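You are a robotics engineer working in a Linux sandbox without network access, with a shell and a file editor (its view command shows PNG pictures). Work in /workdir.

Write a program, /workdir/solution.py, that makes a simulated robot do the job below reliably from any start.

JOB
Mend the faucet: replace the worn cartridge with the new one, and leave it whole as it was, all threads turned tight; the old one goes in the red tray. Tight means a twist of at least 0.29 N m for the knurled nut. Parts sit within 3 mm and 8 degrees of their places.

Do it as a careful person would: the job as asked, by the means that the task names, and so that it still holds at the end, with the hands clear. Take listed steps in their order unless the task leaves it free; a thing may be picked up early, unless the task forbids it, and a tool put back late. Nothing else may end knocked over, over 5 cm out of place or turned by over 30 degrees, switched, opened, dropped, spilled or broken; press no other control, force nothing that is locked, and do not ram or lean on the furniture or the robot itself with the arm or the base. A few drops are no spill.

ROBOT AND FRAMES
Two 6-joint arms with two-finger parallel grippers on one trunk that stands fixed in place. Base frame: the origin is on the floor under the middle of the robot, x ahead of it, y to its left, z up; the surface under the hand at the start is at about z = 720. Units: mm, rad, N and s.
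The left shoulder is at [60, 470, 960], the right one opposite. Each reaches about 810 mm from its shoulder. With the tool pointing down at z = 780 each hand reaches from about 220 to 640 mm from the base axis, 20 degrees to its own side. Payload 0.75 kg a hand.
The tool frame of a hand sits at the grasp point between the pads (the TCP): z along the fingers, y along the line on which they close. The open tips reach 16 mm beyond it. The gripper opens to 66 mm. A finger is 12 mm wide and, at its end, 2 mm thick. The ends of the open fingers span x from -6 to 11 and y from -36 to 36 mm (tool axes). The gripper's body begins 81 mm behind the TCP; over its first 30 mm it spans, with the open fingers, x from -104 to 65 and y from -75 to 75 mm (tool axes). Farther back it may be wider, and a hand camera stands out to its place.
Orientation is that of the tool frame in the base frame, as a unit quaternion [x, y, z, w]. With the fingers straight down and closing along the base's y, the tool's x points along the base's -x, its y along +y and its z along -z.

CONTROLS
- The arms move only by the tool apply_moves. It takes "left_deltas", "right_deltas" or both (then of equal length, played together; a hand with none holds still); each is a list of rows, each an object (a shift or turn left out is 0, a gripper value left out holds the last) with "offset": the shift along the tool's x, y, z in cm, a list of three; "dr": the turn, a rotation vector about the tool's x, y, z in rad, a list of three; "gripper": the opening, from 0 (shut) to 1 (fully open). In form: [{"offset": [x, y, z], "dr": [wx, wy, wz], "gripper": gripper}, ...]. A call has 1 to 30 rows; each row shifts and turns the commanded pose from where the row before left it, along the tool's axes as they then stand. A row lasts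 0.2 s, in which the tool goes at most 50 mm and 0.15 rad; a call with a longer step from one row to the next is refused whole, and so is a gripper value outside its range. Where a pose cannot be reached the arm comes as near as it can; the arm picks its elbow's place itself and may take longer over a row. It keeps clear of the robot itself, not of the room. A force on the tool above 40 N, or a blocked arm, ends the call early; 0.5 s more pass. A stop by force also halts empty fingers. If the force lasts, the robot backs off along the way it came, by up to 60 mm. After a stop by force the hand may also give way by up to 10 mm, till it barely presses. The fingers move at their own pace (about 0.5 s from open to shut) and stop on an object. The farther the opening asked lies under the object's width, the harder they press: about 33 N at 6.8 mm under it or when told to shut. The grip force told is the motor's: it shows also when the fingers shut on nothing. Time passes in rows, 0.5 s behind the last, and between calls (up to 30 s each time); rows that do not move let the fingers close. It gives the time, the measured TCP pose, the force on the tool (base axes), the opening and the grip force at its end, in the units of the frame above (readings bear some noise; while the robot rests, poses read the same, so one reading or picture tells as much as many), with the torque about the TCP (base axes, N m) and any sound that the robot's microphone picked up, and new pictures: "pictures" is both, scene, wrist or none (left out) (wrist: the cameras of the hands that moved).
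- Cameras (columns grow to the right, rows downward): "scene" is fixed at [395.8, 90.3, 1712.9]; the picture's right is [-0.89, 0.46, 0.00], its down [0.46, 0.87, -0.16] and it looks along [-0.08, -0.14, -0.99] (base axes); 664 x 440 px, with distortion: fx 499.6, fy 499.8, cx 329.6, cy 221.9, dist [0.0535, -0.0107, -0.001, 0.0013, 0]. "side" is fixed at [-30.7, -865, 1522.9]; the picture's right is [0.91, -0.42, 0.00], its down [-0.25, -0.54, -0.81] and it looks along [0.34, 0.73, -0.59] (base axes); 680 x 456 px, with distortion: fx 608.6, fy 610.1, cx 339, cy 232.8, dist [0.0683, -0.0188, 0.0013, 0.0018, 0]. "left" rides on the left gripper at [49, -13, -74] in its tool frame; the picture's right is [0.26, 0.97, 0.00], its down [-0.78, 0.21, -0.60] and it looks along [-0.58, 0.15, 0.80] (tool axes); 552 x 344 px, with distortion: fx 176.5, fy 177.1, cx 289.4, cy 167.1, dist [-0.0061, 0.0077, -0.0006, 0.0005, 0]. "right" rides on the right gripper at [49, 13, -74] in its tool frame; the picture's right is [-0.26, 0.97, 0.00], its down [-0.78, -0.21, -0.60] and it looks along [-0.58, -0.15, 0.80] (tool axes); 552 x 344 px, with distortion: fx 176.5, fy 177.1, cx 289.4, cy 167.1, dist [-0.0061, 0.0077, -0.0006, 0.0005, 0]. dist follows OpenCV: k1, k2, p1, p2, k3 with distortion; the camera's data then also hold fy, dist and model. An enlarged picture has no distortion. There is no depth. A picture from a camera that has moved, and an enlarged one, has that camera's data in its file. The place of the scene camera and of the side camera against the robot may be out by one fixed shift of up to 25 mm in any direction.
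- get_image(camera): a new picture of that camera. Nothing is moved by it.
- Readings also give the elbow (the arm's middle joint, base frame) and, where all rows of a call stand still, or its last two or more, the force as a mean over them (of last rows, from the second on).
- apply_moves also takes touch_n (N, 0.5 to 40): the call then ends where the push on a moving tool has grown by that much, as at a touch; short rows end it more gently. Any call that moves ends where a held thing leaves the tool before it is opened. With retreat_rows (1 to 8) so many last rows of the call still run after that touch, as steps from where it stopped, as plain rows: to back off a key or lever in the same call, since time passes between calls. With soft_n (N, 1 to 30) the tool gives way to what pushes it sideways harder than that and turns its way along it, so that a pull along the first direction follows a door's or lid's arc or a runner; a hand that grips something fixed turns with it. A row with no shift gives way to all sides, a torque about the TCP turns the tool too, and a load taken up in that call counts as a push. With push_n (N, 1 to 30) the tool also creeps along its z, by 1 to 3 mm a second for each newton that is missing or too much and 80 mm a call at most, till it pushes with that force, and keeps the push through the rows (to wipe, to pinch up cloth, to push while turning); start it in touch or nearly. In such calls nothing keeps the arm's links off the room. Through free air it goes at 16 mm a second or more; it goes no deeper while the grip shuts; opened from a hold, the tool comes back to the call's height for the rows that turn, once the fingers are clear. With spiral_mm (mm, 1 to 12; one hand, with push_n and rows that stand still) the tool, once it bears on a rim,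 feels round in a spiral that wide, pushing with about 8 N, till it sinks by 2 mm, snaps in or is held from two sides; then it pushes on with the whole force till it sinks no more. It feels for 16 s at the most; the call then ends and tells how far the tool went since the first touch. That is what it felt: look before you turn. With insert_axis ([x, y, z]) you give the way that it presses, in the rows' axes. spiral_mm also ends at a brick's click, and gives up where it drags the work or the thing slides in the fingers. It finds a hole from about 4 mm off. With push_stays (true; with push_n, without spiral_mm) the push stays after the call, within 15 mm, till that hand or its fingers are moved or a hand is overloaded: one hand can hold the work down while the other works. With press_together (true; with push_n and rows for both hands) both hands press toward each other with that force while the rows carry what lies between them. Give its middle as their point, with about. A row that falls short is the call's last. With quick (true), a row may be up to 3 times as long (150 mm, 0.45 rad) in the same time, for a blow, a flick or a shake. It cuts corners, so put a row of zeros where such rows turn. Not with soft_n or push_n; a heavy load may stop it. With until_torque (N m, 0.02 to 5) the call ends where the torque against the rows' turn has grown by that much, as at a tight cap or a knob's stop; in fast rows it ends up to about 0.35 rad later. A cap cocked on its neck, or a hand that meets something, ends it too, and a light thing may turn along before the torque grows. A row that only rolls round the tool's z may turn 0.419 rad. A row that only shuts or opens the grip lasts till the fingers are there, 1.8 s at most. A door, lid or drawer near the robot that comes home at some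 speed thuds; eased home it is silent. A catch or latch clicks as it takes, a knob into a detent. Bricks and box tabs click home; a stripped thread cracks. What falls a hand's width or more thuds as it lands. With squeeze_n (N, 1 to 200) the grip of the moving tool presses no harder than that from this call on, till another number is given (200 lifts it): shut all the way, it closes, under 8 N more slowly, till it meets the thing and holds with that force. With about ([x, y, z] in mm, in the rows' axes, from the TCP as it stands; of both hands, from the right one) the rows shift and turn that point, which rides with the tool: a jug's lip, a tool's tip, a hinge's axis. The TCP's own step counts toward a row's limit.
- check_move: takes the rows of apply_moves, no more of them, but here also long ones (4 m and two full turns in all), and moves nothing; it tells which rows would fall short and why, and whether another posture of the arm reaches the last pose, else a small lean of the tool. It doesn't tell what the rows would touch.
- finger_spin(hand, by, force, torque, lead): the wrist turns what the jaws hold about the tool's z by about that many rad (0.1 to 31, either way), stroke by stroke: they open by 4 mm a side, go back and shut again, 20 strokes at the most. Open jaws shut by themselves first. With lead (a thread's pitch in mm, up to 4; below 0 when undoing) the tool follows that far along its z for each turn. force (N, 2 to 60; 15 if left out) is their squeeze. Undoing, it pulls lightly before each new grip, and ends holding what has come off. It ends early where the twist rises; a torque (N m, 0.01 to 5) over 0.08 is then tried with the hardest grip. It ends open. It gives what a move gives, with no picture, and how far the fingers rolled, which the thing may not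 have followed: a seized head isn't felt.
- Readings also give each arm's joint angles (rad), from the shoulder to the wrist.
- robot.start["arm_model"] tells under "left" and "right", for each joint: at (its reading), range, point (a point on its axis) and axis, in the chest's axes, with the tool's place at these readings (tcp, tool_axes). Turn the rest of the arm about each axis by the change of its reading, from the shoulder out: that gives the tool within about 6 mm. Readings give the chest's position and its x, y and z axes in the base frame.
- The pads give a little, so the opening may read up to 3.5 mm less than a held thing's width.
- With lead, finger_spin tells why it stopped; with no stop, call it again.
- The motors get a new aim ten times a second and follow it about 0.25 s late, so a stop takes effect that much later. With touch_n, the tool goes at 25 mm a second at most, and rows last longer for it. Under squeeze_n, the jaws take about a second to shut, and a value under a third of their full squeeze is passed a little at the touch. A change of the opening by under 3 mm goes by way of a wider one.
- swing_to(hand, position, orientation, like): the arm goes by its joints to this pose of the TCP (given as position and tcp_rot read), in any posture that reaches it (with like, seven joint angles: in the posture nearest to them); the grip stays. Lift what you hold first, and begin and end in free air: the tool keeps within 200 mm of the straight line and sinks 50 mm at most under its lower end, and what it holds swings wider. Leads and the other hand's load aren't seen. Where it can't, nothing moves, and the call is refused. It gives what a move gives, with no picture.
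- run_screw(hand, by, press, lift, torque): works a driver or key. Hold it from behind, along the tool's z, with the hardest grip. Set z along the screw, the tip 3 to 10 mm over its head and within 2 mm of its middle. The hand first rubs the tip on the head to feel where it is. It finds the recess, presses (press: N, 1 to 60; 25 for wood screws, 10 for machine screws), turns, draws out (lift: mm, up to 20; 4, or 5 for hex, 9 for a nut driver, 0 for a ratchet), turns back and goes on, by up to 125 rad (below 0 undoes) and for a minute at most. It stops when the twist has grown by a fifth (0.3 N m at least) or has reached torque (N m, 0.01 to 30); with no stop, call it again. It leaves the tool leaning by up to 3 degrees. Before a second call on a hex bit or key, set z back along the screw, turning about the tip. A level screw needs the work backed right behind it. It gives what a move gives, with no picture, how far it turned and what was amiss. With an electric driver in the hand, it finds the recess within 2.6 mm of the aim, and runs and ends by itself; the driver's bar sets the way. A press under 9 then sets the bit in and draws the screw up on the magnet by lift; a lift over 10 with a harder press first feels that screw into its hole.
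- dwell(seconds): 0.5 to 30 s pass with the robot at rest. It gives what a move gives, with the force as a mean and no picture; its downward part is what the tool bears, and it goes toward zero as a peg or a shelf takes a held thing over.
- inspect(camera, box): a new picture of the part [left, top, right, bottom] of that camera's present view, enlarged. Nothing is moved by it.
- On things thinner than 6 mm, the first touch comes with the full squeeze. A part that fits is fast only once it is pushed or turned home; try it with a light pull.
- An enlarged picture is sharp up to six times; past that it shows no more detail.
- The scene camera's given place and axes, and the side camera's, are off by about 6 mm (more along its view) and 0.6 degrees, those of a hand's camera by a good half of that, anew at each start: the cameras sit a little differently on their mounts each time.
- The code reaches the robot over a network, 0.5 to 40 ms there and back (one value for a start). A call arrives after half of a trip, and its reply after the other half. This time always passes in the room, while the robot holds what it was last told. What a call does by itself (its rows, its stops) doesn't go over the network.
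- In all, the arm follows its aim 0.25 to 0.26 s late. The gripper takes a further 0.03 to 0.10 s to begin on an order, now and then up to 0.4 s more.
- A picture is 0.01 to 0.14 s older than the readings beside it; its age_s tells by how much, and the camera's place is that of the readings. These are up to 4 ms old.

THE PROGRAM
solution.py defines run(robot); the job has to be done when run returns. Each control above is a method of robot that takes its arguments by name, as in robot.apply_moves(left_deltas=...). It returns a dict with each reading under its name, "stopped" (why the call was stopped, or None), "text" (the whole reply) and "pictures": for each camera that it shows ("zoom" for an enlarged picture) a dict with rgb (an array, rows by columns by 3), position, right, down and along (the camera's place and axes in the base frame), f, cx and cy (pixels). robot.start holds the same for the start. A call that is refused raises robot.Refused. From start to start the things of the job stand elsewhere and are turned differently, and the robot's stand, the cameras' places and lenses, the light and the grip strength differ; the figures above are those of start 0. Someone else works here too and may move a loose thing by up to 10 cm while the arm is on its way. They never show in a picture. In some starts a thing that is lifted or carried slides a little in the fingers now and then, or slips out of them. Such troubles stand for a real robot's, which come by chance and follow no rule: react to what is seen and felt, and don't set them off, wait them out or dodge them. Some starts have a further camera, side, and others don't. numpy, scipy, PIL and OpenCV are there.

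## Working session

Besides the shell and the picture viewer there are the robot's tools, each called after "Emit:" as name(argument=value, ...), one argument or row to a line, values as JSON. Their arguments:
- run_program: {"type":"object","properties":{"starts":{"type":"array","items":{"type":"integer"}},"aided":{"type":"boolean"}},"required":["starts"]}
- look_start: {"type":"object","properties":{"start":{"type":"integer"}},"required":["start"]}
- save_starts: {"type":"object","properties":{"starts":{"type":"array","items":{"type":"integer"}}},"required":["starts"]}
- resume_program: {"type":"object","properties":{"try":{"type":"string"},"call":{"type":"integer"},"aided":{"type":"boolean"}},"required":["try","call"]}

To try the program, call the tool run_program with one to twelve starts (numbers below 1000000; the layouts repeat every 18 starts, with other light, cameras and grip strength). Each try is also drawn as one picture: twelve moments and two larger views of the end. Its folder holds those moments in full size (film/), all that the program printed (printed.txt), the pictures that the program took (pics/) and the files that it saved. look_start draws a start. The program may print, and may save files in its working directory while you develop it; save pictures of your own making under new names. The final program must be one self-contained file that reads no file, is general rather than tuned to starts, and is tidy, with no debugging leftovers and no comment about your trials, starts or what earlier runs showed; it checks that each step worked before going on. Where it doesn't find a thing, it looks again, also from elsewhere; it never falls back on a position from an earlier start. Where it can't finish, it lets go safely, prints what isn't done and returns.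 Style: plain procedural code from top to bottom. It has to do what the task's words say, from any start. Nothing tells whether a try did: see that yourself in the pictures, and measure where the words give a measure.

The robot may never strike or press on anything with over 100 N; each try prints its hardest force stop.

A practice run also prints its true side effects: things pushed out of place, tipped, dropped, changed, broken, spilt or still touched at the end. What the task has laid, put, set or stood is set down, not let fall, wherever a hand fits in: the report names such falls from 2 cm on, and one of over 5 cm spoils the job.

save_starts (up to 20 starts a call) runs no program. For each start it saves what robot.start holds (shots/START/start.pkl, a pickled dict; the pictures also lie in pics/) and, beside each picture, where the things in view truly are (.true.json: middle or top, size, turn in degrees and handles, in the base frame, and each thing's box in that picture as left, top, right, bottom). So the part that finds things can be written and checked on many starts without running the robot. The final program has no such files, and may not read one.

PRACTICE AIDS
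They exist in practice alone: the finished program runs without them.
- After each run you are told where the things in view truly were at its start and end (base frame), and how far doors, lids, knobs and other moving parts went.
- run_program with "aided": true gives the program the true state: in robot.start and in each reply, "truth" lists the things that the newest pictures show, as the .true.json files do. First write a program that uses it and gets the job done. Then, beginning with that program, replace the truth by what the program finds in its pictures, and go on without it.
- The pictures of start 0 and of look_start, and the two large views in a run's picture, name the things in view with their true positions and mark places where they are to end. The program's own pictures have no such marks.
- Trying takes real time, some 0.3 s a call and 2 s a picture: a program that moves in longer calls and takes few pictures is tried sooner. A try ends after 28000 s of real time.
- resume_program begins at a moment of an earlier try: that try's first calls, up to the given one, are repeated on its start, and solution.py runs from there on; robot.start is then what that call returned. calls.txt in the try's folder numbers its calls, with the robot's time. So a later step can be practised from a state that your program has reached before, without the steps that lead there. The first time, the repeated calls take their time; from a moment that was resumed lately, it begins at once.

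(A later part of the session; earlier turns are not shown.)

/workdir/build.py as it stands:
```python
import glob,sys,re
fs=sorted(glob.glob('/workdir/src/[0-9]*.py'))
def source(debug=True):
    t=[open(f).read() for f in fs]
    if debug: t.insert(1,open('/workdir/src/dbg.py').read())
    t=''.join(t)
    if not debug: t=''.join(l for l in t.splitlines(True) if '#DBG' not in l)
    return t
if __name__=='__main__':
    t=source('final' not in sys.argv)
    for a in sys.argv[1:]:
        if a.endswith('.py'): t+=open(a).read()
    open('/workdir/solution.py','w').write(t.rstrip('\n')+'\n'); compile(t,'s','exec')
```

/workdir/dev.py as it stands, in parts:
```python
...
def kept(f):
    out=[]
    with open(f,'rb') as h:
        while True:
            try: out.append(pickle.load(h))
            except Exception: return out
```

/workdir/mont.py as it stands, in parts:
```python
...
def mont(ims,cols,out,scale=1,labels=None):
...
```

```bash
cd /workdir && cat src/30_vision.py
```

```text
# ------------------------------------------------ fitting shapes to pictures

def make_view(picture, arm):
    """A picture with the best known poses of the camera and the fingers that go with it."""
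    tool = tool_pose(arm)
    return SimpleNamespace(
        image=np.asarray(picture['rgb'], np.float32), focal=picture['f'], arm=arm, joints=arm.joints,
        centre=np.array([picture['cx'], picture['cy']]), tool=tool, pose=tool @ arm.mount,
        screens=[(fingers(arm.width, 1.2), tool)], maps=None)


def camera_pose(picture):
    axes = np.array([picture['right'], picture['down'], picture['along']]).T
    return frame(picture['position'], Rotation.from_matrix(axes).as_matrix())


def project(view, points):
    seen = carry(inverse(view.pose), points)
    return view.centre + view.focal * seen[..., :2] / np.maximum(seen[..., 2:], 1.0)


def within(view, pixels, border=3):
    size = np.array(view.image.shape[1::-1])
    return ((pixels >= border) & (pixels <= size - 1 - border)).all(-1)


def sample(image, pixels):
    pixels = pixels.astype(np.float32)
    return cv2.remap(image, pixels[..., 0], pixels[..., 1], cv2.INTER_LINEAR, borderMode=cv2.BORDER_REPLICATE)


def hidden(points, eye, screens):
    """Which points have a solid piece of these posed shapes between them and the eye."""
    result = np.zeros(len(points), bool)
    for shape, pose in screens:
        start = carry(inverse(pose), points)
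        ray = carry(inverse(pose), eye) - start
        for faces in [part.faces for part in shape if part.faces is not None]:
            rate = ray @ faces[:, :3].T + 1e-9
            crossing = -(start @ faces[:, :3].T + faces[:, 3] + 0.25) / rate
            enters = np.where(rate < 0, crossing, 0).max(1)
            leaves = np.where(rate > 0, crossing, 1).min(1)
            result |= enters < leaves
    return result


def outline(view, shape, pose, screens=(), spacing=4.0):
    """Visible points on the pieces' outlines, with their outward normals in the picture."""
    points, normals, owners = [np.zeros((0, 3))], [np.zeros((0, 2))], []
    for index, part in enumerate(shape):
        if part.look is None:
            continue
        pixels = project(view, carry(pose, part.corners)).clip(-2000, 2500)
        loop = cv2.convexHull(pixels.astype(np.float32), returnPoints=False)[:, 0]
        loop = np.r_[loop, loop[0]]
        sides = np.diff(pixels[loop], axis=0)
        run = np.r_[0, np.cumsum(length(sides))]
        marks = np.arange(spacing / 2, run[-1], spacing)
        side = np.searchsorted(run, marks) - 1
        share = ((marks - run[side]) / length(sides)[side])[:, None]
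        points.append(part.corners[loop[side]] * (1 - share) + part.corners[loop[side + 1]] * share)
        normals.append(unit(sides[side])[:, ::-1] * [1, -1])
        owners += [index] * len(marks)
    points, normals, owners = np.concatenate(points), np.concatenate(normals), np.array(owners, int)
    placed = carry(pose, points)
    seen = within(view, project(view, placed))
    seen[seen] = ~hidden(placed[seen], view.pose[:3, 3], [(shape, pose), *view.screens, *screens])
    looks = np.array([part.look or 0 for part in shape])[owners[seen]]
    return SimpleNamespace(points=points[seen], normals=normals[seen], looks=looks, owners=owners[seen])


def edge_strength(slope, brightness):
    """From 0 to 1: how clear an edge this change of colour per pixel is."""
    grey = slope.mean(-1)
    size = np.sqrt(grey ** 2 + 1.5 * ((slope - grey[..., None]) ** 2).sum(-1)) / np.sqrt(brightness + 25)
    return size ** 2 / (size ** 2 + 0.3 ** 2)


def edge_maps(view):
    """Blurred edge strength by look, direction, row and column, at half size."""
    if view.maps is None:
        small = cv2.pyrDown(view.image)
        brightness = cv2.blur(small.mean(-1), (5, 5))
        across, down = [cv2.Sobel(small, -1, *order, scale=0.1) for order in ((1, 0), (0, 1))]
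        view.maps = np.zeros((len(CONTRASTS), 16) + brightness.shape, np.float32)
        for index in range(8):
            slope = across * np.float32(np.cos(index * np.pi / 8)) + down * np.float32(np.sin(index * np.pi / 8))
            aligned = (slope ** 2).sum(-1) / ((across ** 2 + down ** 2).sum(-1) + 1e-3)
            strength = edge_strength(slope, brightness) * aligned ** 3
            for look, contrast in enumerate(CONTRASTS):
                for half, sign in enumerate((1, -1)):
                    fitting = strength * (sign * (slope @ contrast) <= 0)
                    view.maps[look, index + 8 * half] = cv2.GaussianBlur(fitting, (0, 0), 0.9)
    return view.maps


def scan(view, shape, pose, shifts, screens=()):
    """How well the shape's outline meets edges at each of these shifts from the pose."""
    edge = outline(view, shape, pose, screens, 5.0)
    pick = slice(None, None, len(edge.points) // 160 + 1)
    pixels = project(view, carry(pose, edge.points[pick]) + shifts[:, None])
    inside = within(view, pixels)
    cells = np.rint(pixels * inside[..., None] / 2).astype(int)
    directions = np.rint(np.arctan2(*edge.normals[pick].T[::-1]) * 8 / np.pi).astype(int) % 16
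    found = edge_maps(view)[edge.looks[pick], directions, cells[..., 1], cells[..., 0]]
    return (found * inside).sum(1) / (inside.shape[1] + 10)


def find_edges(view, edge, pose, reach):
    """The edge pixels within reach of the outline, along its normals, and their strengths."""
    pixels = project(view, carry(pose, edge.points))
    steps = np.arange(-reach - 3, reach + 3.1, 0.5)
    lines = pixels[:, None] + steps[:, None] * edge.normals[:, None]
    along = edge.normals[:, None, ::-1] * [1, -1]
    colours = sum(sample(view.image, lines + along * shift) for shift in (-1.3, 0, 1.3)) / 3
    slope = 2 * ndimage.gaussian_filter1d(colours, 1.6, axis=1, order=1)
    strength = edge_strength(slope, colours.mean((1, 2))[:, None])
    before, here, after = strength[:, :-2], strength[:, 1:-1], strength[:, 2:]
    fitting = (slope[:, 1:-1] * CONTRASTS[edge.looks][:, None]).sum(-1) <= 0
    peaks = here * ((here >= before) & (here > after) & fitting & (np.abs(steps[1:-1]) <= reach))
    best = np.arange(len(pixels)), (peaks * np.exp(-0.7 * (steps[1:-1] / reach) ** 2)).argmax(1)
    bend = np.minimum(before[best] - 2 * here[best] + after[best], -1e-9)
    offset = steps[1:-1][best[1]] + 0.25 * np.clip((before[best] - after[best]) / bend, -1, 1)
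    return pixels + offset[:, None] * edge.normals, peaks[best]


def refine(view, shape, pose, prior, doubt, screens=(), reaches=(7, 5, 3, 2)):
    """Fit a pose to the edges. doubt: how far it may shift and turn from prior, in prior's axes."""
    axes = np.kron(np.eye(2), prior[:3, :3].T) / np.asarray(doubt)[:, None]
    for reach in reaches:
        edge = outline(view, shape, pose, screens)
        if len(edge.points) < 12:
            return SimpleNamespace(pose=pose, quality=0.0)
        targets, strength = find_edges(view, edge, pose, reach)
        for _ in range(4):
            placed = carry(pose, edge.points)
            seen = carry(inverse(view.pose), placed)
            miss = ((targets - project(view, placed)) * edge.normals).sum(1)
            plane = np.c_[edge.normals, -(edge.normals * seen[:, :2]).sum(1) / seen[:, 2]]
            plane = view.focal / seen[:, 2:] * plane @ view.pose[:3, :3].T
            rates = np.c_[plane, np.cross(placed - pose[:3, 3], plane)]
            weight = strength / (1 + (miss / (0.25 * reach)) ** 2)
            certainty = rates.T * weight @ rates
            step = np.linalg.solve(certainty + axes.T @ axes,
                                   rates.T * weight @ miss + axes.T @ axes @ difference(prior, pose))
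            pose = frame(pose[:3, 3] + step[:3], turn(step[3:]) @ pose[:3, :3])
    hits = np.minimum(1, 2 * strength) * np.exp(-0.5 * miss ** 2)
    return SimpleNamespace(pose=pose, quality=hits.sum() / (len(hits) + 5), certainty=certainty, edge=edge,
                           targets=targets, strength=strength, miss=miss,  #DBG
                           hits=hits)


def grid(spans, step):
    """Shifts that fill a box of these half sizes."""
    lines = [np.arange(-(span // step), span // step + 1) * step for span in spans]
    return np.stack(np.meshgrid(*lines), -1).reshape(-1, len(spans))


def fit(view, shape, guesses, spans, doubt, screens=(), tries=3):
    """Search around the guessed poses, refine the likeliest places and return the best fit."""
    step = max(0.8, 3.0 * length(guesses[0][:3, 3] - view.pose[:3, 3]) / view.focal)
    shifts = grid(spans, step)
    scores = np.array([scan(view, shape, guess, shifts, screens) for guess in guesses])
    results = []
    for _ in range(tries):
        index, cell = np.unravel_index(scores.argmax(), scores.shape)
        if scores[index, cell] < 0:
            break
        scores[index, length(shifts - shifts[cell]) < 3.1 * step] = -1
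        results.append(refine(view, shape, frame(shifts[cell]) @ guesses[index], guesses[index], doubt, screens))
    return max(results, key=lambda result: result.quality)
```

```bash
cd /workdir && cat shapes.py lab.py dev.py exp1.py layouts.py
```

```text
from lab import *
import functools
R=round_piece
P=dict(p0=0,pb=0,pz=10,px=65,py=75,fr=28,fz=12,wr=24.5,cr=20.2,cz=100,br=18.3,
  kr=17.5,kz=36,kb=24,nr=12,nz=50,sw=4.2,sz=76,lr=20.5,lw=3,lz=26,
  rr=17,rh=14,ri=13,ub=22.3,ur=22.5,uh=28,ui=13.5,uz=0,
  dr=24.5,d1=33,d2r=23.3,d3r=20,dh=39,di=12,
  hr=21.5,h1=22,h2r=20.5,h3r=18.5,hh=26,or_=3.6,ob=6,ox=4,oy=0,oz=26.3,hz=0,Sn=90,Sr=102,Sh=127)
def base(P): return [piece([(i*(P['px']-b),j*(P['py']-b),z) for i in(-1,1) for j in(-1,1) for b,z in((0,P['p0']),(P['pb'],P['pz']))],DARK),R([(P['fr'],P['fz'])]),R([(24,13),(24,85)],None),R([(P['wr'],85.2),(P['wr'],86)],DARK),
    piece([(x,y,z+dz) for x in(-14,14) for y,z in((20,55),(190,85)) for dz in(-16,16)],None)]
def collar(P): return [R([(P['cr'],86),(P['cr'],P['cz'])],None),R([(P['cr'],P['cz'])]),R([(P['br'],P['cz'])])]
def stem(P): return [block((-P['sw'],P['sw']),(-P['sw'],P['sw']),(50,P['sz']))]
def cart(P): return [R([(P['kr'],0),(P['kr'],P['kz'])]),R([(P['kr'],P['kb'])]),R([(P['nr'],P['kz']),(P['nr'],P['nz'])],None),block((-P['lr'],-16),(-P['lw'],P['lw']),(P['lz'],P['kz'])),R([(P['kr'],P['kz'])]),R([(P['nr'],P['nz'])])]+stem(P)
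def ring(P): return [R([(P['rr'],0),(P['rr'],P['rh'])]),R([(P['rr'],P['rh'])]),R([(P['ri'],P['rh'])])]
def nut(P): return [R([(P['ub'],P['uz']),(P['ur'],P['uh'])]),R([(P['ur'],P['uh'])]),R([(P['ui'],P['uh'])])]
def dome(P): return [R([(P['dr'],0),(P['dr'],P['d1']),(P['d2r'],36),(P['d3r'],38),(P['di'],P['dh'])]),R([(P['di'],P['dh'])])]
def handle(P): return [R([(P['hr'],P['hz']),(P['hr'],P['h1']),(P['h2r'],P['hh']-1.5),(P['h3r'],P['hh'])]),*[piece(R([(1,P['oz'])]).corners*[P['or_'],P['ob'],1]+[s*P['ox'],P['oy'],0],l) for s,l in((1,RED),(-1,BLUE))],
    piece([(x,y,z+dz) for x in(-11,11) for y,z in((18,17),(89,31)) for dz in(-4,4)],None)]
def lift(sh,z): return [piece(p.corners+[0,0,z],p.look) for p in sh]
@functools.cache
def stage(n):
    def f(P):
        s=base(P)
        if n<3: s+=collar(P)
        if 1<=n<5: s+=lift(stem(P)+([R([(P['nr'],34),(P['nr'],P['nz'])],None),R([(P['kr'],34),(P['kr'],P['kz'])],None)] if n<3 else []),66)
        if n==2: s+=lift(ring(P),P['Sr'])
        if n==3: s+=lift(nut(P),P['Sn'])
        if n>=4: s+=lift(dome(P),86)
        if n==5: s+=lift(handle(P),P['Sh'])
        return s
    return f
def calmount(a,shots):
    X=[]
    for x in shots:
        if x[0]=='fingers' and x[1]==a.name and x[5]>30:
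            v=viewof(x[2],a,x[5]); v.screens=[]; r=fit(v,fingers(x[5],0,38),[v.tool],(10,10,10),[3,3,3,.001,.001,.001],tries=2); X.append(inverse(r.pose)@v.pose)
    a.mount=X[0]; return (X[0]-X[1])[:3,3]
from dev import *
import build
exec(compile(build.source(),'SRC','exec'))
open('/workdir/v/SRC.py','w').write(build.source())
def setup(s):
    st=s if isinstance(s,dict) else pickle.load(open(f'/workdir/shots/{s}/start.pkl','rb'))
    bot.reply=st; bot.arms=[make_arm(n) for n in('left','right')]; take_readings(st)
    for a in bot.arms: a.mount=a.nominal=inverse(a.read)@camera_pose(st['pictures'][a.name])
    return {a.name:a for a in bot.arms}
def viewof(p,a,w=66):
    a.joints=solve(a,camera_pose(p)@inverse(a.nominal)); a.width=w; return make_view(p,a)
def overlay(v,items,scale=2,gamma=.7,crop=False):
    im=cv2.resize((255*(v.image[:,:,::-1]/255)**gamma).astype(np.uint8),None,fx=scale,fy=scale,interpolation=cv2.INTER_CUBIC)
    A=[]
    for it in items:
        if isinstance(it,tuple): e=outline(v,it[0],it[1]); pose=it[1]; hits=np.zeros(len(e.points))-1
        elif it.quality==0: continue
        else: e,pose,hits=it.edge,it.pose,it.hits
        U=(project(v,carry(pose,e.points))+.5)*scale-.5; A+=list(U)
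        for u,h in zip(U,hits): cv2.circle(im,tuple((u*8).round().astype(int)),9,(255,255,0) if h<0 else (0,255,0) if h>.5 else (0,0,255),-1,cv2.LINE_AA,3)
    if crop and A:
        a=np.maximum(np.min(A,0)-20,0).astype(int); b=(np.max(A,0)+20).astype(int); im=im[a[1]:b[1],a[0]:b[0]]
    return im
def hulldist(v,shape,pose,owners,targets):
    out=np.zeros(len(owners))
    for i in np.unique(owners):
        px=project(v,carry(pose,shape[i].corners)).clip(-2000,2500); loop=cv2.convexHull(px.astype(np.float32),returnPoints=False)[:,0]
        a=px[loop]; d=np.roll(a,-1,0)-a; ok=length(d)>.02; n=unit(d)[:,::-1]*[1,-1]; k=owners==i
        out[k]=(targets[k]@n[ok].T-(a*n).sum(1)[ok]).max(1)
    return out
def calibrate(groups,P,sig,reaches,verbose=True):
    """groups: list of dict(x=6vec, doubt, obs=[(view, shapefn(P), base, screensfn or None)]); P dict"""
    K=list(sig); P0=dict(P); ex=lambda x:frame(x[:3],turn(x[3:]))
    for reach in reaches:
        H=np.diag([1/sig[k]**2 for k in K]); b=H@np.array([P0[k]-P[k] for k in K]); back=[]; cache={}
        def S(fn,k):
            if (fn,k) not in cache: cache[fn,k]=fn({**P,k:P[k]+sig[k]*.01} if k else P)
            return cache[fn,k]
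        for g in groups:
            Js=[];rs=[]; g['res']=[]
            for v,fn,base in g['obs']:
                sh=S(fn,None); pose=base@ex(g['x']); e=outline(v,sh,pose,g.get('screens',())); t,st=find_edges(v,e,pose,reach)
                r=hulldist(v,sh,pose,e.owners,t); w=np.sqrt(st/(1+(r/(.3*reach))**2))
                J=[(hulldist(v,sh,base@ex(g['x']+d),e.owners,t)-r)/d.sum() for d in np.diag([.01]*3+[1e-4]*3)]
                for k in K:
                    s2=S(fn,k); ch=np.isin(e.owners,[i for i in range(len(sh)) if not np.array_equal(sh[i].corners,s2[i].corners)]); c=np.zeros(len(r))
                    if ch.any(): c[ch]=(hulldist(v,s2,pose,e.owners[ch],t[ch])-r[ch])/(sig[k]*.01)
                    J.append(c)
                Js.append(np.array(J).T*w[:,None]); rs.append(r*w); hits=np.minimum(1,2*st)*np.exp(-.5*r**2)
                g['res'].append(SimpleNamespace(pose=pose,edge=e,hits=hits,quality=hits.mean(),miss=r,strength=st))
            J=np.concatenate(Js); r=np.concatenate(rs); A=J[:,:6];B=J[:,6:]; W=np.diag(1/np.array(g['doubt'],float)**2)
            Ai=np.linalg.inv(A.T@A+W); C=A.T@B; ga=-A.T@r-W@g['x']
            H+=B.T@B-C.T@Ai@C; b+=-B.T@r-C.T@Ai@ga; back.append((Ai,C,ga))
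        d=np.linalg.solve(H,b)
        for g,(Ai,C,ga) in zip(groups,back): g['x']=g['x']+Ai@(ga-C@d)
        for k,x in zip(K,d): P[k]+=x
        if verbose: print(reach,round(np.mean([r.quality for g in groups for r in g['res']]),3),end=' | ',flush=True)
    sd=np.sqrt(np.diag(np.linalg.inv(H))); print('\n',', '.join(f'{k}={P[k]:.2f}({s:.2f})' for k,s in zip(K,sd))); return P
import numpy as np, cv2, json, glob, pickle
from scipy.spatial.transform import Rotation as Rot
from scipy.ndimage import map_coordinates
from scipy.optimize import least_squares
from mont import mont
np.set_printoptions(suppress=True,linewidth=200,precision=2)
def load(f):
    f=f.replace('.png','')
    p=json.load(open(f+'.json')); p={k:(np.array(v) if isinstance(v,list) else v) for k,v in p.items()}
    p['rgb']=cv2.imread(f+'.png')[:,:,::-1].copy(); return p
def rot(v): return Rot.from_rotvec(v).as_matrix()
def campose(p):
    T=np.eye(4); T[:3,:3]=Rot.from_matrix(np.array([p['right'],p['down'],p['along']]).T).as_matrix(); T[:3,3]=p['position']; return T
def proj(p,T,X):
    c=(X-T[:3,3])@T[:3,:3]; x,y=c[...,0]/c[...,2],c[...,1]/c[...,2]
    if 'dist' in p:
        k1,k2,p1,p2,k3=p['dist']; r=x*x+y*y; s=1+r*(k1+r*(k2+r*k3))
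        x,y=x*s+2*p1*x*y+p2*(r+2*x*x),y*s+p1*(r+2*y*y)+2*p2*x*y
    return np.stack([p['cx']+p['f']*x,p['cy']+p.get('fy',p['f'])*y],-1)
def kept(f):
    out=[]
    with open(f,'rb') as h:
        while True:
            try: out.append(pickle.load(h))
            except Exception: return out
def shot(arm,tag,box=None):
    r=bot.robot.inspect(camera=arm.name,box=box) if box else bot.robot.get_image(camera=arm.name)
    p=r['pictures']['zoom' if box else arm.name]
    if tag=='first': note({k:v for k,v in r.items() if k not in('pictures','truth')})
    keep('shots',tag,arm.name,p,arm.joints,arm.read,arm.width,arm.aim,r.get('truth'))
def lean(arm,T,s=10):
    out=unit((T[:3,3]-arm.shoulder)*[1,1,0])
    for a in np.arange(0,30,.5)*DEG:
        P=frame(T[:3,3],turn(np.cross(out,UP)*a)@T[:3,:3])
        if slack(arm,P)>s: note('lean',a/DEG); return P
def run(robot):
    bot.robot=robot; bot.reply=robot.start; bot.arms=[make_arm(n) for n in('left','right')]; take_readings(robot.start)
    keep('start',robot.start)
    for a in bot.arms: swing(a,downward([330,280*a.side,1080]))
    for a in bot.arms:
        shot(a,'survey'); shot(a,'first',[0,0,300,187]); shot(a,'survey',[252,0,552,187])
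        for w in(66,40,10):
            send(a,[a.aim]*3,w); shot(a,'fingers',[130,40,450,240])
        send(a,[a.aim]*3,66)
    F=np.array([t for t in robot.get_image(camera='scene')['truth']+robot.start['truth'] if t['name']=='dome cover'][0]['centre'])
    a=min(bot.arms,key=lambda a:length(F-a.shoulder)); note(a.name,F)
    out=unit((F-a.shoulder)*[1,1,0]); hd=np.arctan2(out[1],out[0]); r=length((F-a.shoulder)[:2])
    B=[110,0,470,224]
    for d,z,y in[(120,1020,0),(120,1020,.7),(120,1020,-.7),(30,970,0),(0,930,0),(0,930,1.3),(0,930,2.7),(0,930,0),(0,930,-1.3),(0,930,-2.7),(0,930,0),(100,930,0),(200,930,0),(200,850,0),(200,930,0)]:
        T=lean(a,downward(np.r_[(F-out*d)[:2],z],hd+y)); travel(a,T); settle(a,T); shot(a,'faucet',B)
    P=np.array([275,a.shoulder[1]-a.side*np.sqrt(r*r-215**2),0]); hd=np.arctan2(*(P-a.shoulder)[1::-1])
    for z in(930,890,860,845,840,880):
        T=lean(a,downward(P+UP*z,hd),8); travel(a,T,pace=10 if z<900 else 35); settle(a,T)
from dev import *
def things(s):
    T={}
    for d in glob.glob('shots/*'):
        if int(d[6:])%18==s%18:
            for f in glob.glob(d+'/pics/*.true.json'):
                for t in json.load(open(f))['things']: T[t['name']]=t
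    return T
def px(x,y): return (int((600-y)*.3),int((850-x)*.3))
def draw(s):
    im=np.full((220,400,3),255,np.uint8)
    for n,t in things(s).items():
        if 'centre' not in t: continue
        c=np.array(t['centre'][:2]); a=np.radians(t['yaw']); R=np.array([[np.cos(a),-np.sin(a)],[np.sin(a),np.cos(a)]])
        P=np.array([px(*(c+R@(np.array(k)*t['size'][:2])/2)) for k in((1,1),(1,-1),(-1,-1),(-1,1))])
        cv2.polylines(im,[P],True,{'red tray':(0,0,255),'new cartridge':(255,0,0)}.get(n,(0,0,0)))
    for y in(470,-470): cv2.circle(im,px(60,y),int(570*.3),(0,180,0))
    cv2.line(im,px(220,600),px(220,-800),(0,140,200)); return im
if __name__=='__main__':
    mont([draw(s) for s in range(18)],4,'v/a.png',1,list(range(18)))
    print({n for s in range(18) for n in things(s)})
```

View /workdir/start0/pics/000_scene.png

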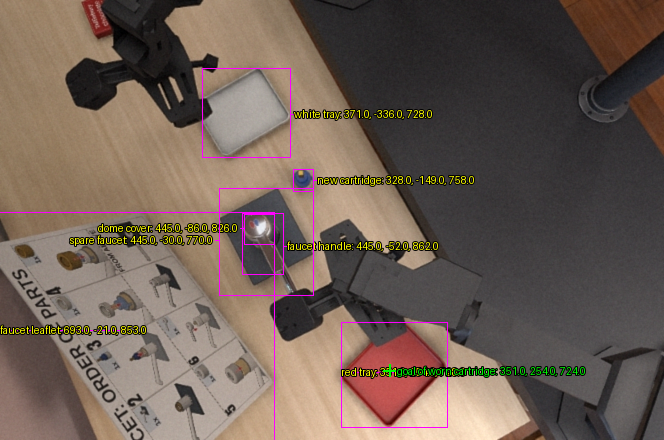

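```bash
cd /workdir && cat c6.py; cat mont.py; cat lg.sh; cat plot.py; ls runs | tr '\n' ' '; python3 layouts.py; cat runs/016_start0/log.txt | head -30
```

```text
from shapes import *
P1,O=pickle.load(open('v/cal2.pkl','rb')); P.update(P1); P.update(rr=17.5,ri=13.6,rb=2.5,rh=12)
import shapes
def ring(P): return [R([(P['rr'],P['rb']),(P['rr'],12)]),R([(P['rr'],12)]),R([(P['ri'],12)])]
a=O[0][0].arm; bot.arms=[a]; H=[]
for f,fn,w,h in(('009/192',ring,34,17),('009/193',ring,34,17),('009/187',ring,34,17)):
    v=viewof(load(f'runs/{f[:3]}_start0/pics/{f[4:]}_zoom'),a,w)
    r=fit(v,fn(P),[v.tool@inverse(downward([0,0,h],0))],(8,8,8),[5,5,5,.02,.02,.1],tries=5); v.maps=None; print(f,r.quality,(inverse(v.tool)@r.pose)[:3,2:].T.ravel())
    H.append(dict(x=np.zeros(6),doubt=[5,5,5,.05,.05,.05],obs=[(v,fn,r.pose)]))
for f,fn,p,y in(('009/179',ring,(445,-91,822),0),('009/180',ring,(445,-91,822),0)):
    v=viewof(load(f'runs/{f[:3]}_start0/pics/{f[4:]}_zoom'),a,66)
    r=fit(v,fn(P),[upright(p,y*DEG)],(12,12,5),[5,5,5,.02,.02,.1],tries=5); v.maps=None; print(f,r.quality,r.pose[:3,2:].T.ravel())
    H.append(dict(x=np.zeros(6),doubt=[5,5,5,.02,.02,.05],obs=[(v,fn,r.pose)]))
P=calibrate(H,P,dict(ri=1,rb=2),[5,4,3,2,2])
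for g in H: print(g['res'][0].pose[:3,2:].T.ravel())
mont([cv2.resize(overlay(g['obs'][0][0],g['res'],3,crop=True),(450,450),interpolation=cv2.INTER_AREA) for g in H[:4]],4,'v/a.png')
import cv2,numpy as np,sys
def mont(ims,cols,out,scale=1,labels=None):
    ims=[cv2.imread(i) if isinstance(i,str) else i for i in ims]
    ims=[cv2.resize(i,None,fx=scale,fy=scale,interpolation=cv2.INTER_AREA if scale<1 else cv2.INTER_CUBIC) if scale!=1 else i.copy() for i in ims]
    h=max(i.shape[0] for i in ims); w=max(i.shape[1] for i in ims)
    rows=(len(ims)+cols-1)//cols
    M=np.zeros((rows*h,cols*w,3),np.uint8)
    for k,i in enumerate(ims):
        if labels: cv2.putText(i,str(labels[k]),(4,16),0,0.55,(0,255,0),2)
        M[k//cols*h:k//cols*h+i.shape[0],k%cols*w:k%cols*w+i.shape[1]]=i
    cv2.imwrite(out,M)
if __name__=='__main__':
    fs=sys.argv[4:]
    mont(fs,int(sys.argv[2]),sys.argv[1],float(sys.argv[3]),[f.split('/')[-1][:-4] for f in fs])
d=${D:-$(ls -d runs/* | tail -1)}; cat $d/printed.txt | tr -s ' ' | grep -v '^ \. ' | sed 's/dq.*F/F/' | awk '/^ T/{printf " |%s",$0;next}{printf "\n%s",$0}' | cut -c1-230
import numpy as np,cv2
def plot(series,w=500,h=300,title=''):
    im=np.full((h,w,3),255,np.uint8)
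    X=np.concatenate([s[0] for s in series]);Y=np.concatenate([s[1] for s in series])
    x0,x1,y0,y1=X.min(),X.max()+1e-9,Y.min(),Y.max()+1e-9
    C=[(200,0,0),(0,0,220),(0,150,0),(150,0,150),(0,140,200),(120,120,0),(0,0,0)]
    if y0<0<y1: yy=int(h-15-(0-y0)/(y1-y0)*(h-30)); cv2.line(im,(0,yy),(w,yy),(200,200,200))
    for k,(x,y) in enumerate(series):
        P=np.c_[10+(np.array(x)-x0)/(x1-x0)*(w-20),h-15-(np.array(y)-y0)/(y1-y0)*(h-30)].astype(int)
        cv2.polylines(im,[P],False,C[k%7],1,cv2.LINE_AA)
        for p in P: cv2.circle(im,tuple(p),1,C[k%7],-1)
    cv2.putText(im,f'{title} x[{x0:.3g},{x1:.3g}] y[{y0:.3g},{y1:.3g}]',(5,12),0,.42,(0,0,0)); cv2.rectangle(im,(0,0),(w-1,h-1),(0,0,0)); return im
002_start8 003_start0 005_start0 005_start18 006_start0 007_start0 008_start0 009_start0 010_start0 011_start0 012_start0 013_start0 014_start0 015_start0 015_start1 016_start0 016_start1 016_start11 016_start16 016_start5 016_start9 {'faucet handle', 'red tray', 'spare faucet', 'faucet leaflet', 'dome cover', 'new cartridge', 'white tray', 'scrap'}
        . 1.4 l 1 [ 334.5  276.3 1070.5] lag [ 1 32 -4  1 -6  1] F [ 13 -10   6] 0.02 w 66.1 0.0 swing  
        . 2.4 r 1 [ 335.1 -277.8 1070.5] lag [ -4  29  -1   1 -10  -2] F [14  8  6] 0.05 w 66.1 0.1 swing  
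{'stopped': None, 'text': '1.86 times; it has an f, cx and cy of its own', '1.86 times; it has an f, cx and cy of its own': ''}
        . 3.6 l 3 [ 333.5  277.2 1070. ] lag [ 1 30  0  0 -6  3] F [12 -9  5] 0.0 w 66.1 0.0   
        . 4.9 l 3 [ 333.6  277.7 1069.9] lag [ 0 30  1 -2 -5  2] F [12 -7  4] -0.03 w 39.9 0.1   
        . 6.3 l 3 [ 332.8  277.4 1069.9] lag [ 1 27  3  0 -6  3] F [10 -9  3] 0.02 w 9.9 0.0   
        . 7.6 l 3 [ 332.8  277.9 1069.8] lag [ 1 27  4 -2 -6  3] F [ 8 -5  1] 0.01 w 66.1 0.0   
{'stopped': None, 'text': '1.86 times; it has an f, cx and cy of its own', '1.86 times; it has an f, cx and cy of its own': ''}
        . 8.8 r 3 [ 332.8 -278.6 1070.6] lag [-3 27  1  2 -1 -1] F [7 5 0] 0.01 w 66.1 0.0   
        . 10.1 r 3 [ 332.5 -278.3 1070.4] lag [ 0 25  4  0 -5  2] F [13  8  8] 0.05 w 39.9 0.1   
        . 11.4 r 3 [ 332.  -278.2 1070.3] lag [-1 24  6  3 -5  1] F [ 6  4 -1] 0.01 w 9.9 0.1   
        . 12.9 r 3 [ 331.6 -278.7 1070.5] lag [-1 24  5  2 -2  1] F [ 5  5 -1] 0.0 w 65.7 0.0   
right [445. -86. 826.]
lean 0.0
        . 15.7 r 11 [ 357.8 -172.5 1019.1] lag [ 1 -1 20 -1  6 10] F [-12 -13  -5] -0.04 w 65.7 0.1   
      settle [2.27 1.72 0.9 ] [ 0.45 -0.19  0.28]
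        . 16.4 r 1 [ 360.3 -169.9 1019.6] lag [ 3 -1 20 -4 -2  9] F [-11 -10  -4] -0.02 w 65.7 0.0   
      settle [-0.23 -0.88  0.4 ] [-0.22  0.53 -0.08]
        . 17.1 r 1 [ 360.2 -169.4 1019.7] lag [ 4  0 19 -1 -6 -1] F [-8 -8 -3] -0.05 w 65.7 0.0   
      settle [-0.13 -1.38  0.3 ] [-0.39  0.34 -0.59]
        . 17.9 r 1 [ 360.4 -170.3 1019.3] lag [ 4  1 19 -1 -7 -7] F [-12 -10  -6] 0.06 w 65.7 0.1   
      settle [-0.33 -0.48  0.7 ] [-0.19  0.17 -0.44]
lean 0.0
        . 20.2 r 9 [ 360.4 -171.4 1021.3] lag [ 2  3 12 -1  2  5] F [-14 -13  -9] -0.02 w 65.7 0.0   
      settle [-0.33  0.62 -1.3 ] [ 0.15 -0.17  0.25]
        . 20.9 r 1 [ 361.2 -171.  1021.2] lag [-1  2  0  1  1 -2] F [0 3 6] -0.04 w 65.7 0.0   
      settle [-1.13  0.22 -1.2 ] [-0.08 -0.08 -0.16]
        . 21.6 r 1 [ 361.3 -170.8 1020.5] lag [-3  4 -3  1  2 -6] F [-2 -2  2] 0.01 w 65.7 0.1   
      settle [-1.23  0.02 -0.5 ] [-0.01 -0.16 -0.16]
        . 22.4 r 1 [ 361.2 -170.9 1020.3] lag [ -5   4  -3   2   0 -10] F [ 0 -1  3] 0.02 w 65.7 0.1   
```

```bash
cd /workdir && cp v/a.png v/lay.png && cat > s1.py <<'E'
from lab import *
ims=[]
for s in(0,1,5,9,11,16):
    sh=kept(f'runs/016_start{s}/shots.pkl')
    for x in sh:
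        if x[0]=='survey' and x[2]['rgb'].shape[1]==552: ims.append(x[2]['rgb'][:,:,::-1])
print([ (x[0],x[2]['rgb'].shape,x[2]['f']) for x in sh][:14]); print(sh[0][2].keys())
mont(ims,3,'v/a.png')
E
python3 s1.py
```

```text
[('survey', (344, 552, 3), 176.5), ('first', (347, 552, 3), 328.7), ('survey', (347, 552, 3), 328.9), ('fingers', (347, 552, 3), 304.6), ('fingers', (347, 552, 3), 304.6), ('fingers', (347, 552, 3), 304.6), ('survey', (344, 552, 3), 176.5), ('first', (347, 552, 3), 328.7), ('survey', (347, 552, 3), 328.9), ('fingers', (347, 552, 3), 304.6), ('fingers', (347, 552, 3), 304.6), ('fingers', (347, 552, 3), 304.6), ('faucet', (347, 552, 3), 271.3), ('faucet', (347, 552, 3), 271.3)]
dict_keys(['position', 'right', 'down', 'along', 'f', 'cx', 'cy', 'fy', 'dist', 'model', 'age_s', 'rgb'])
```

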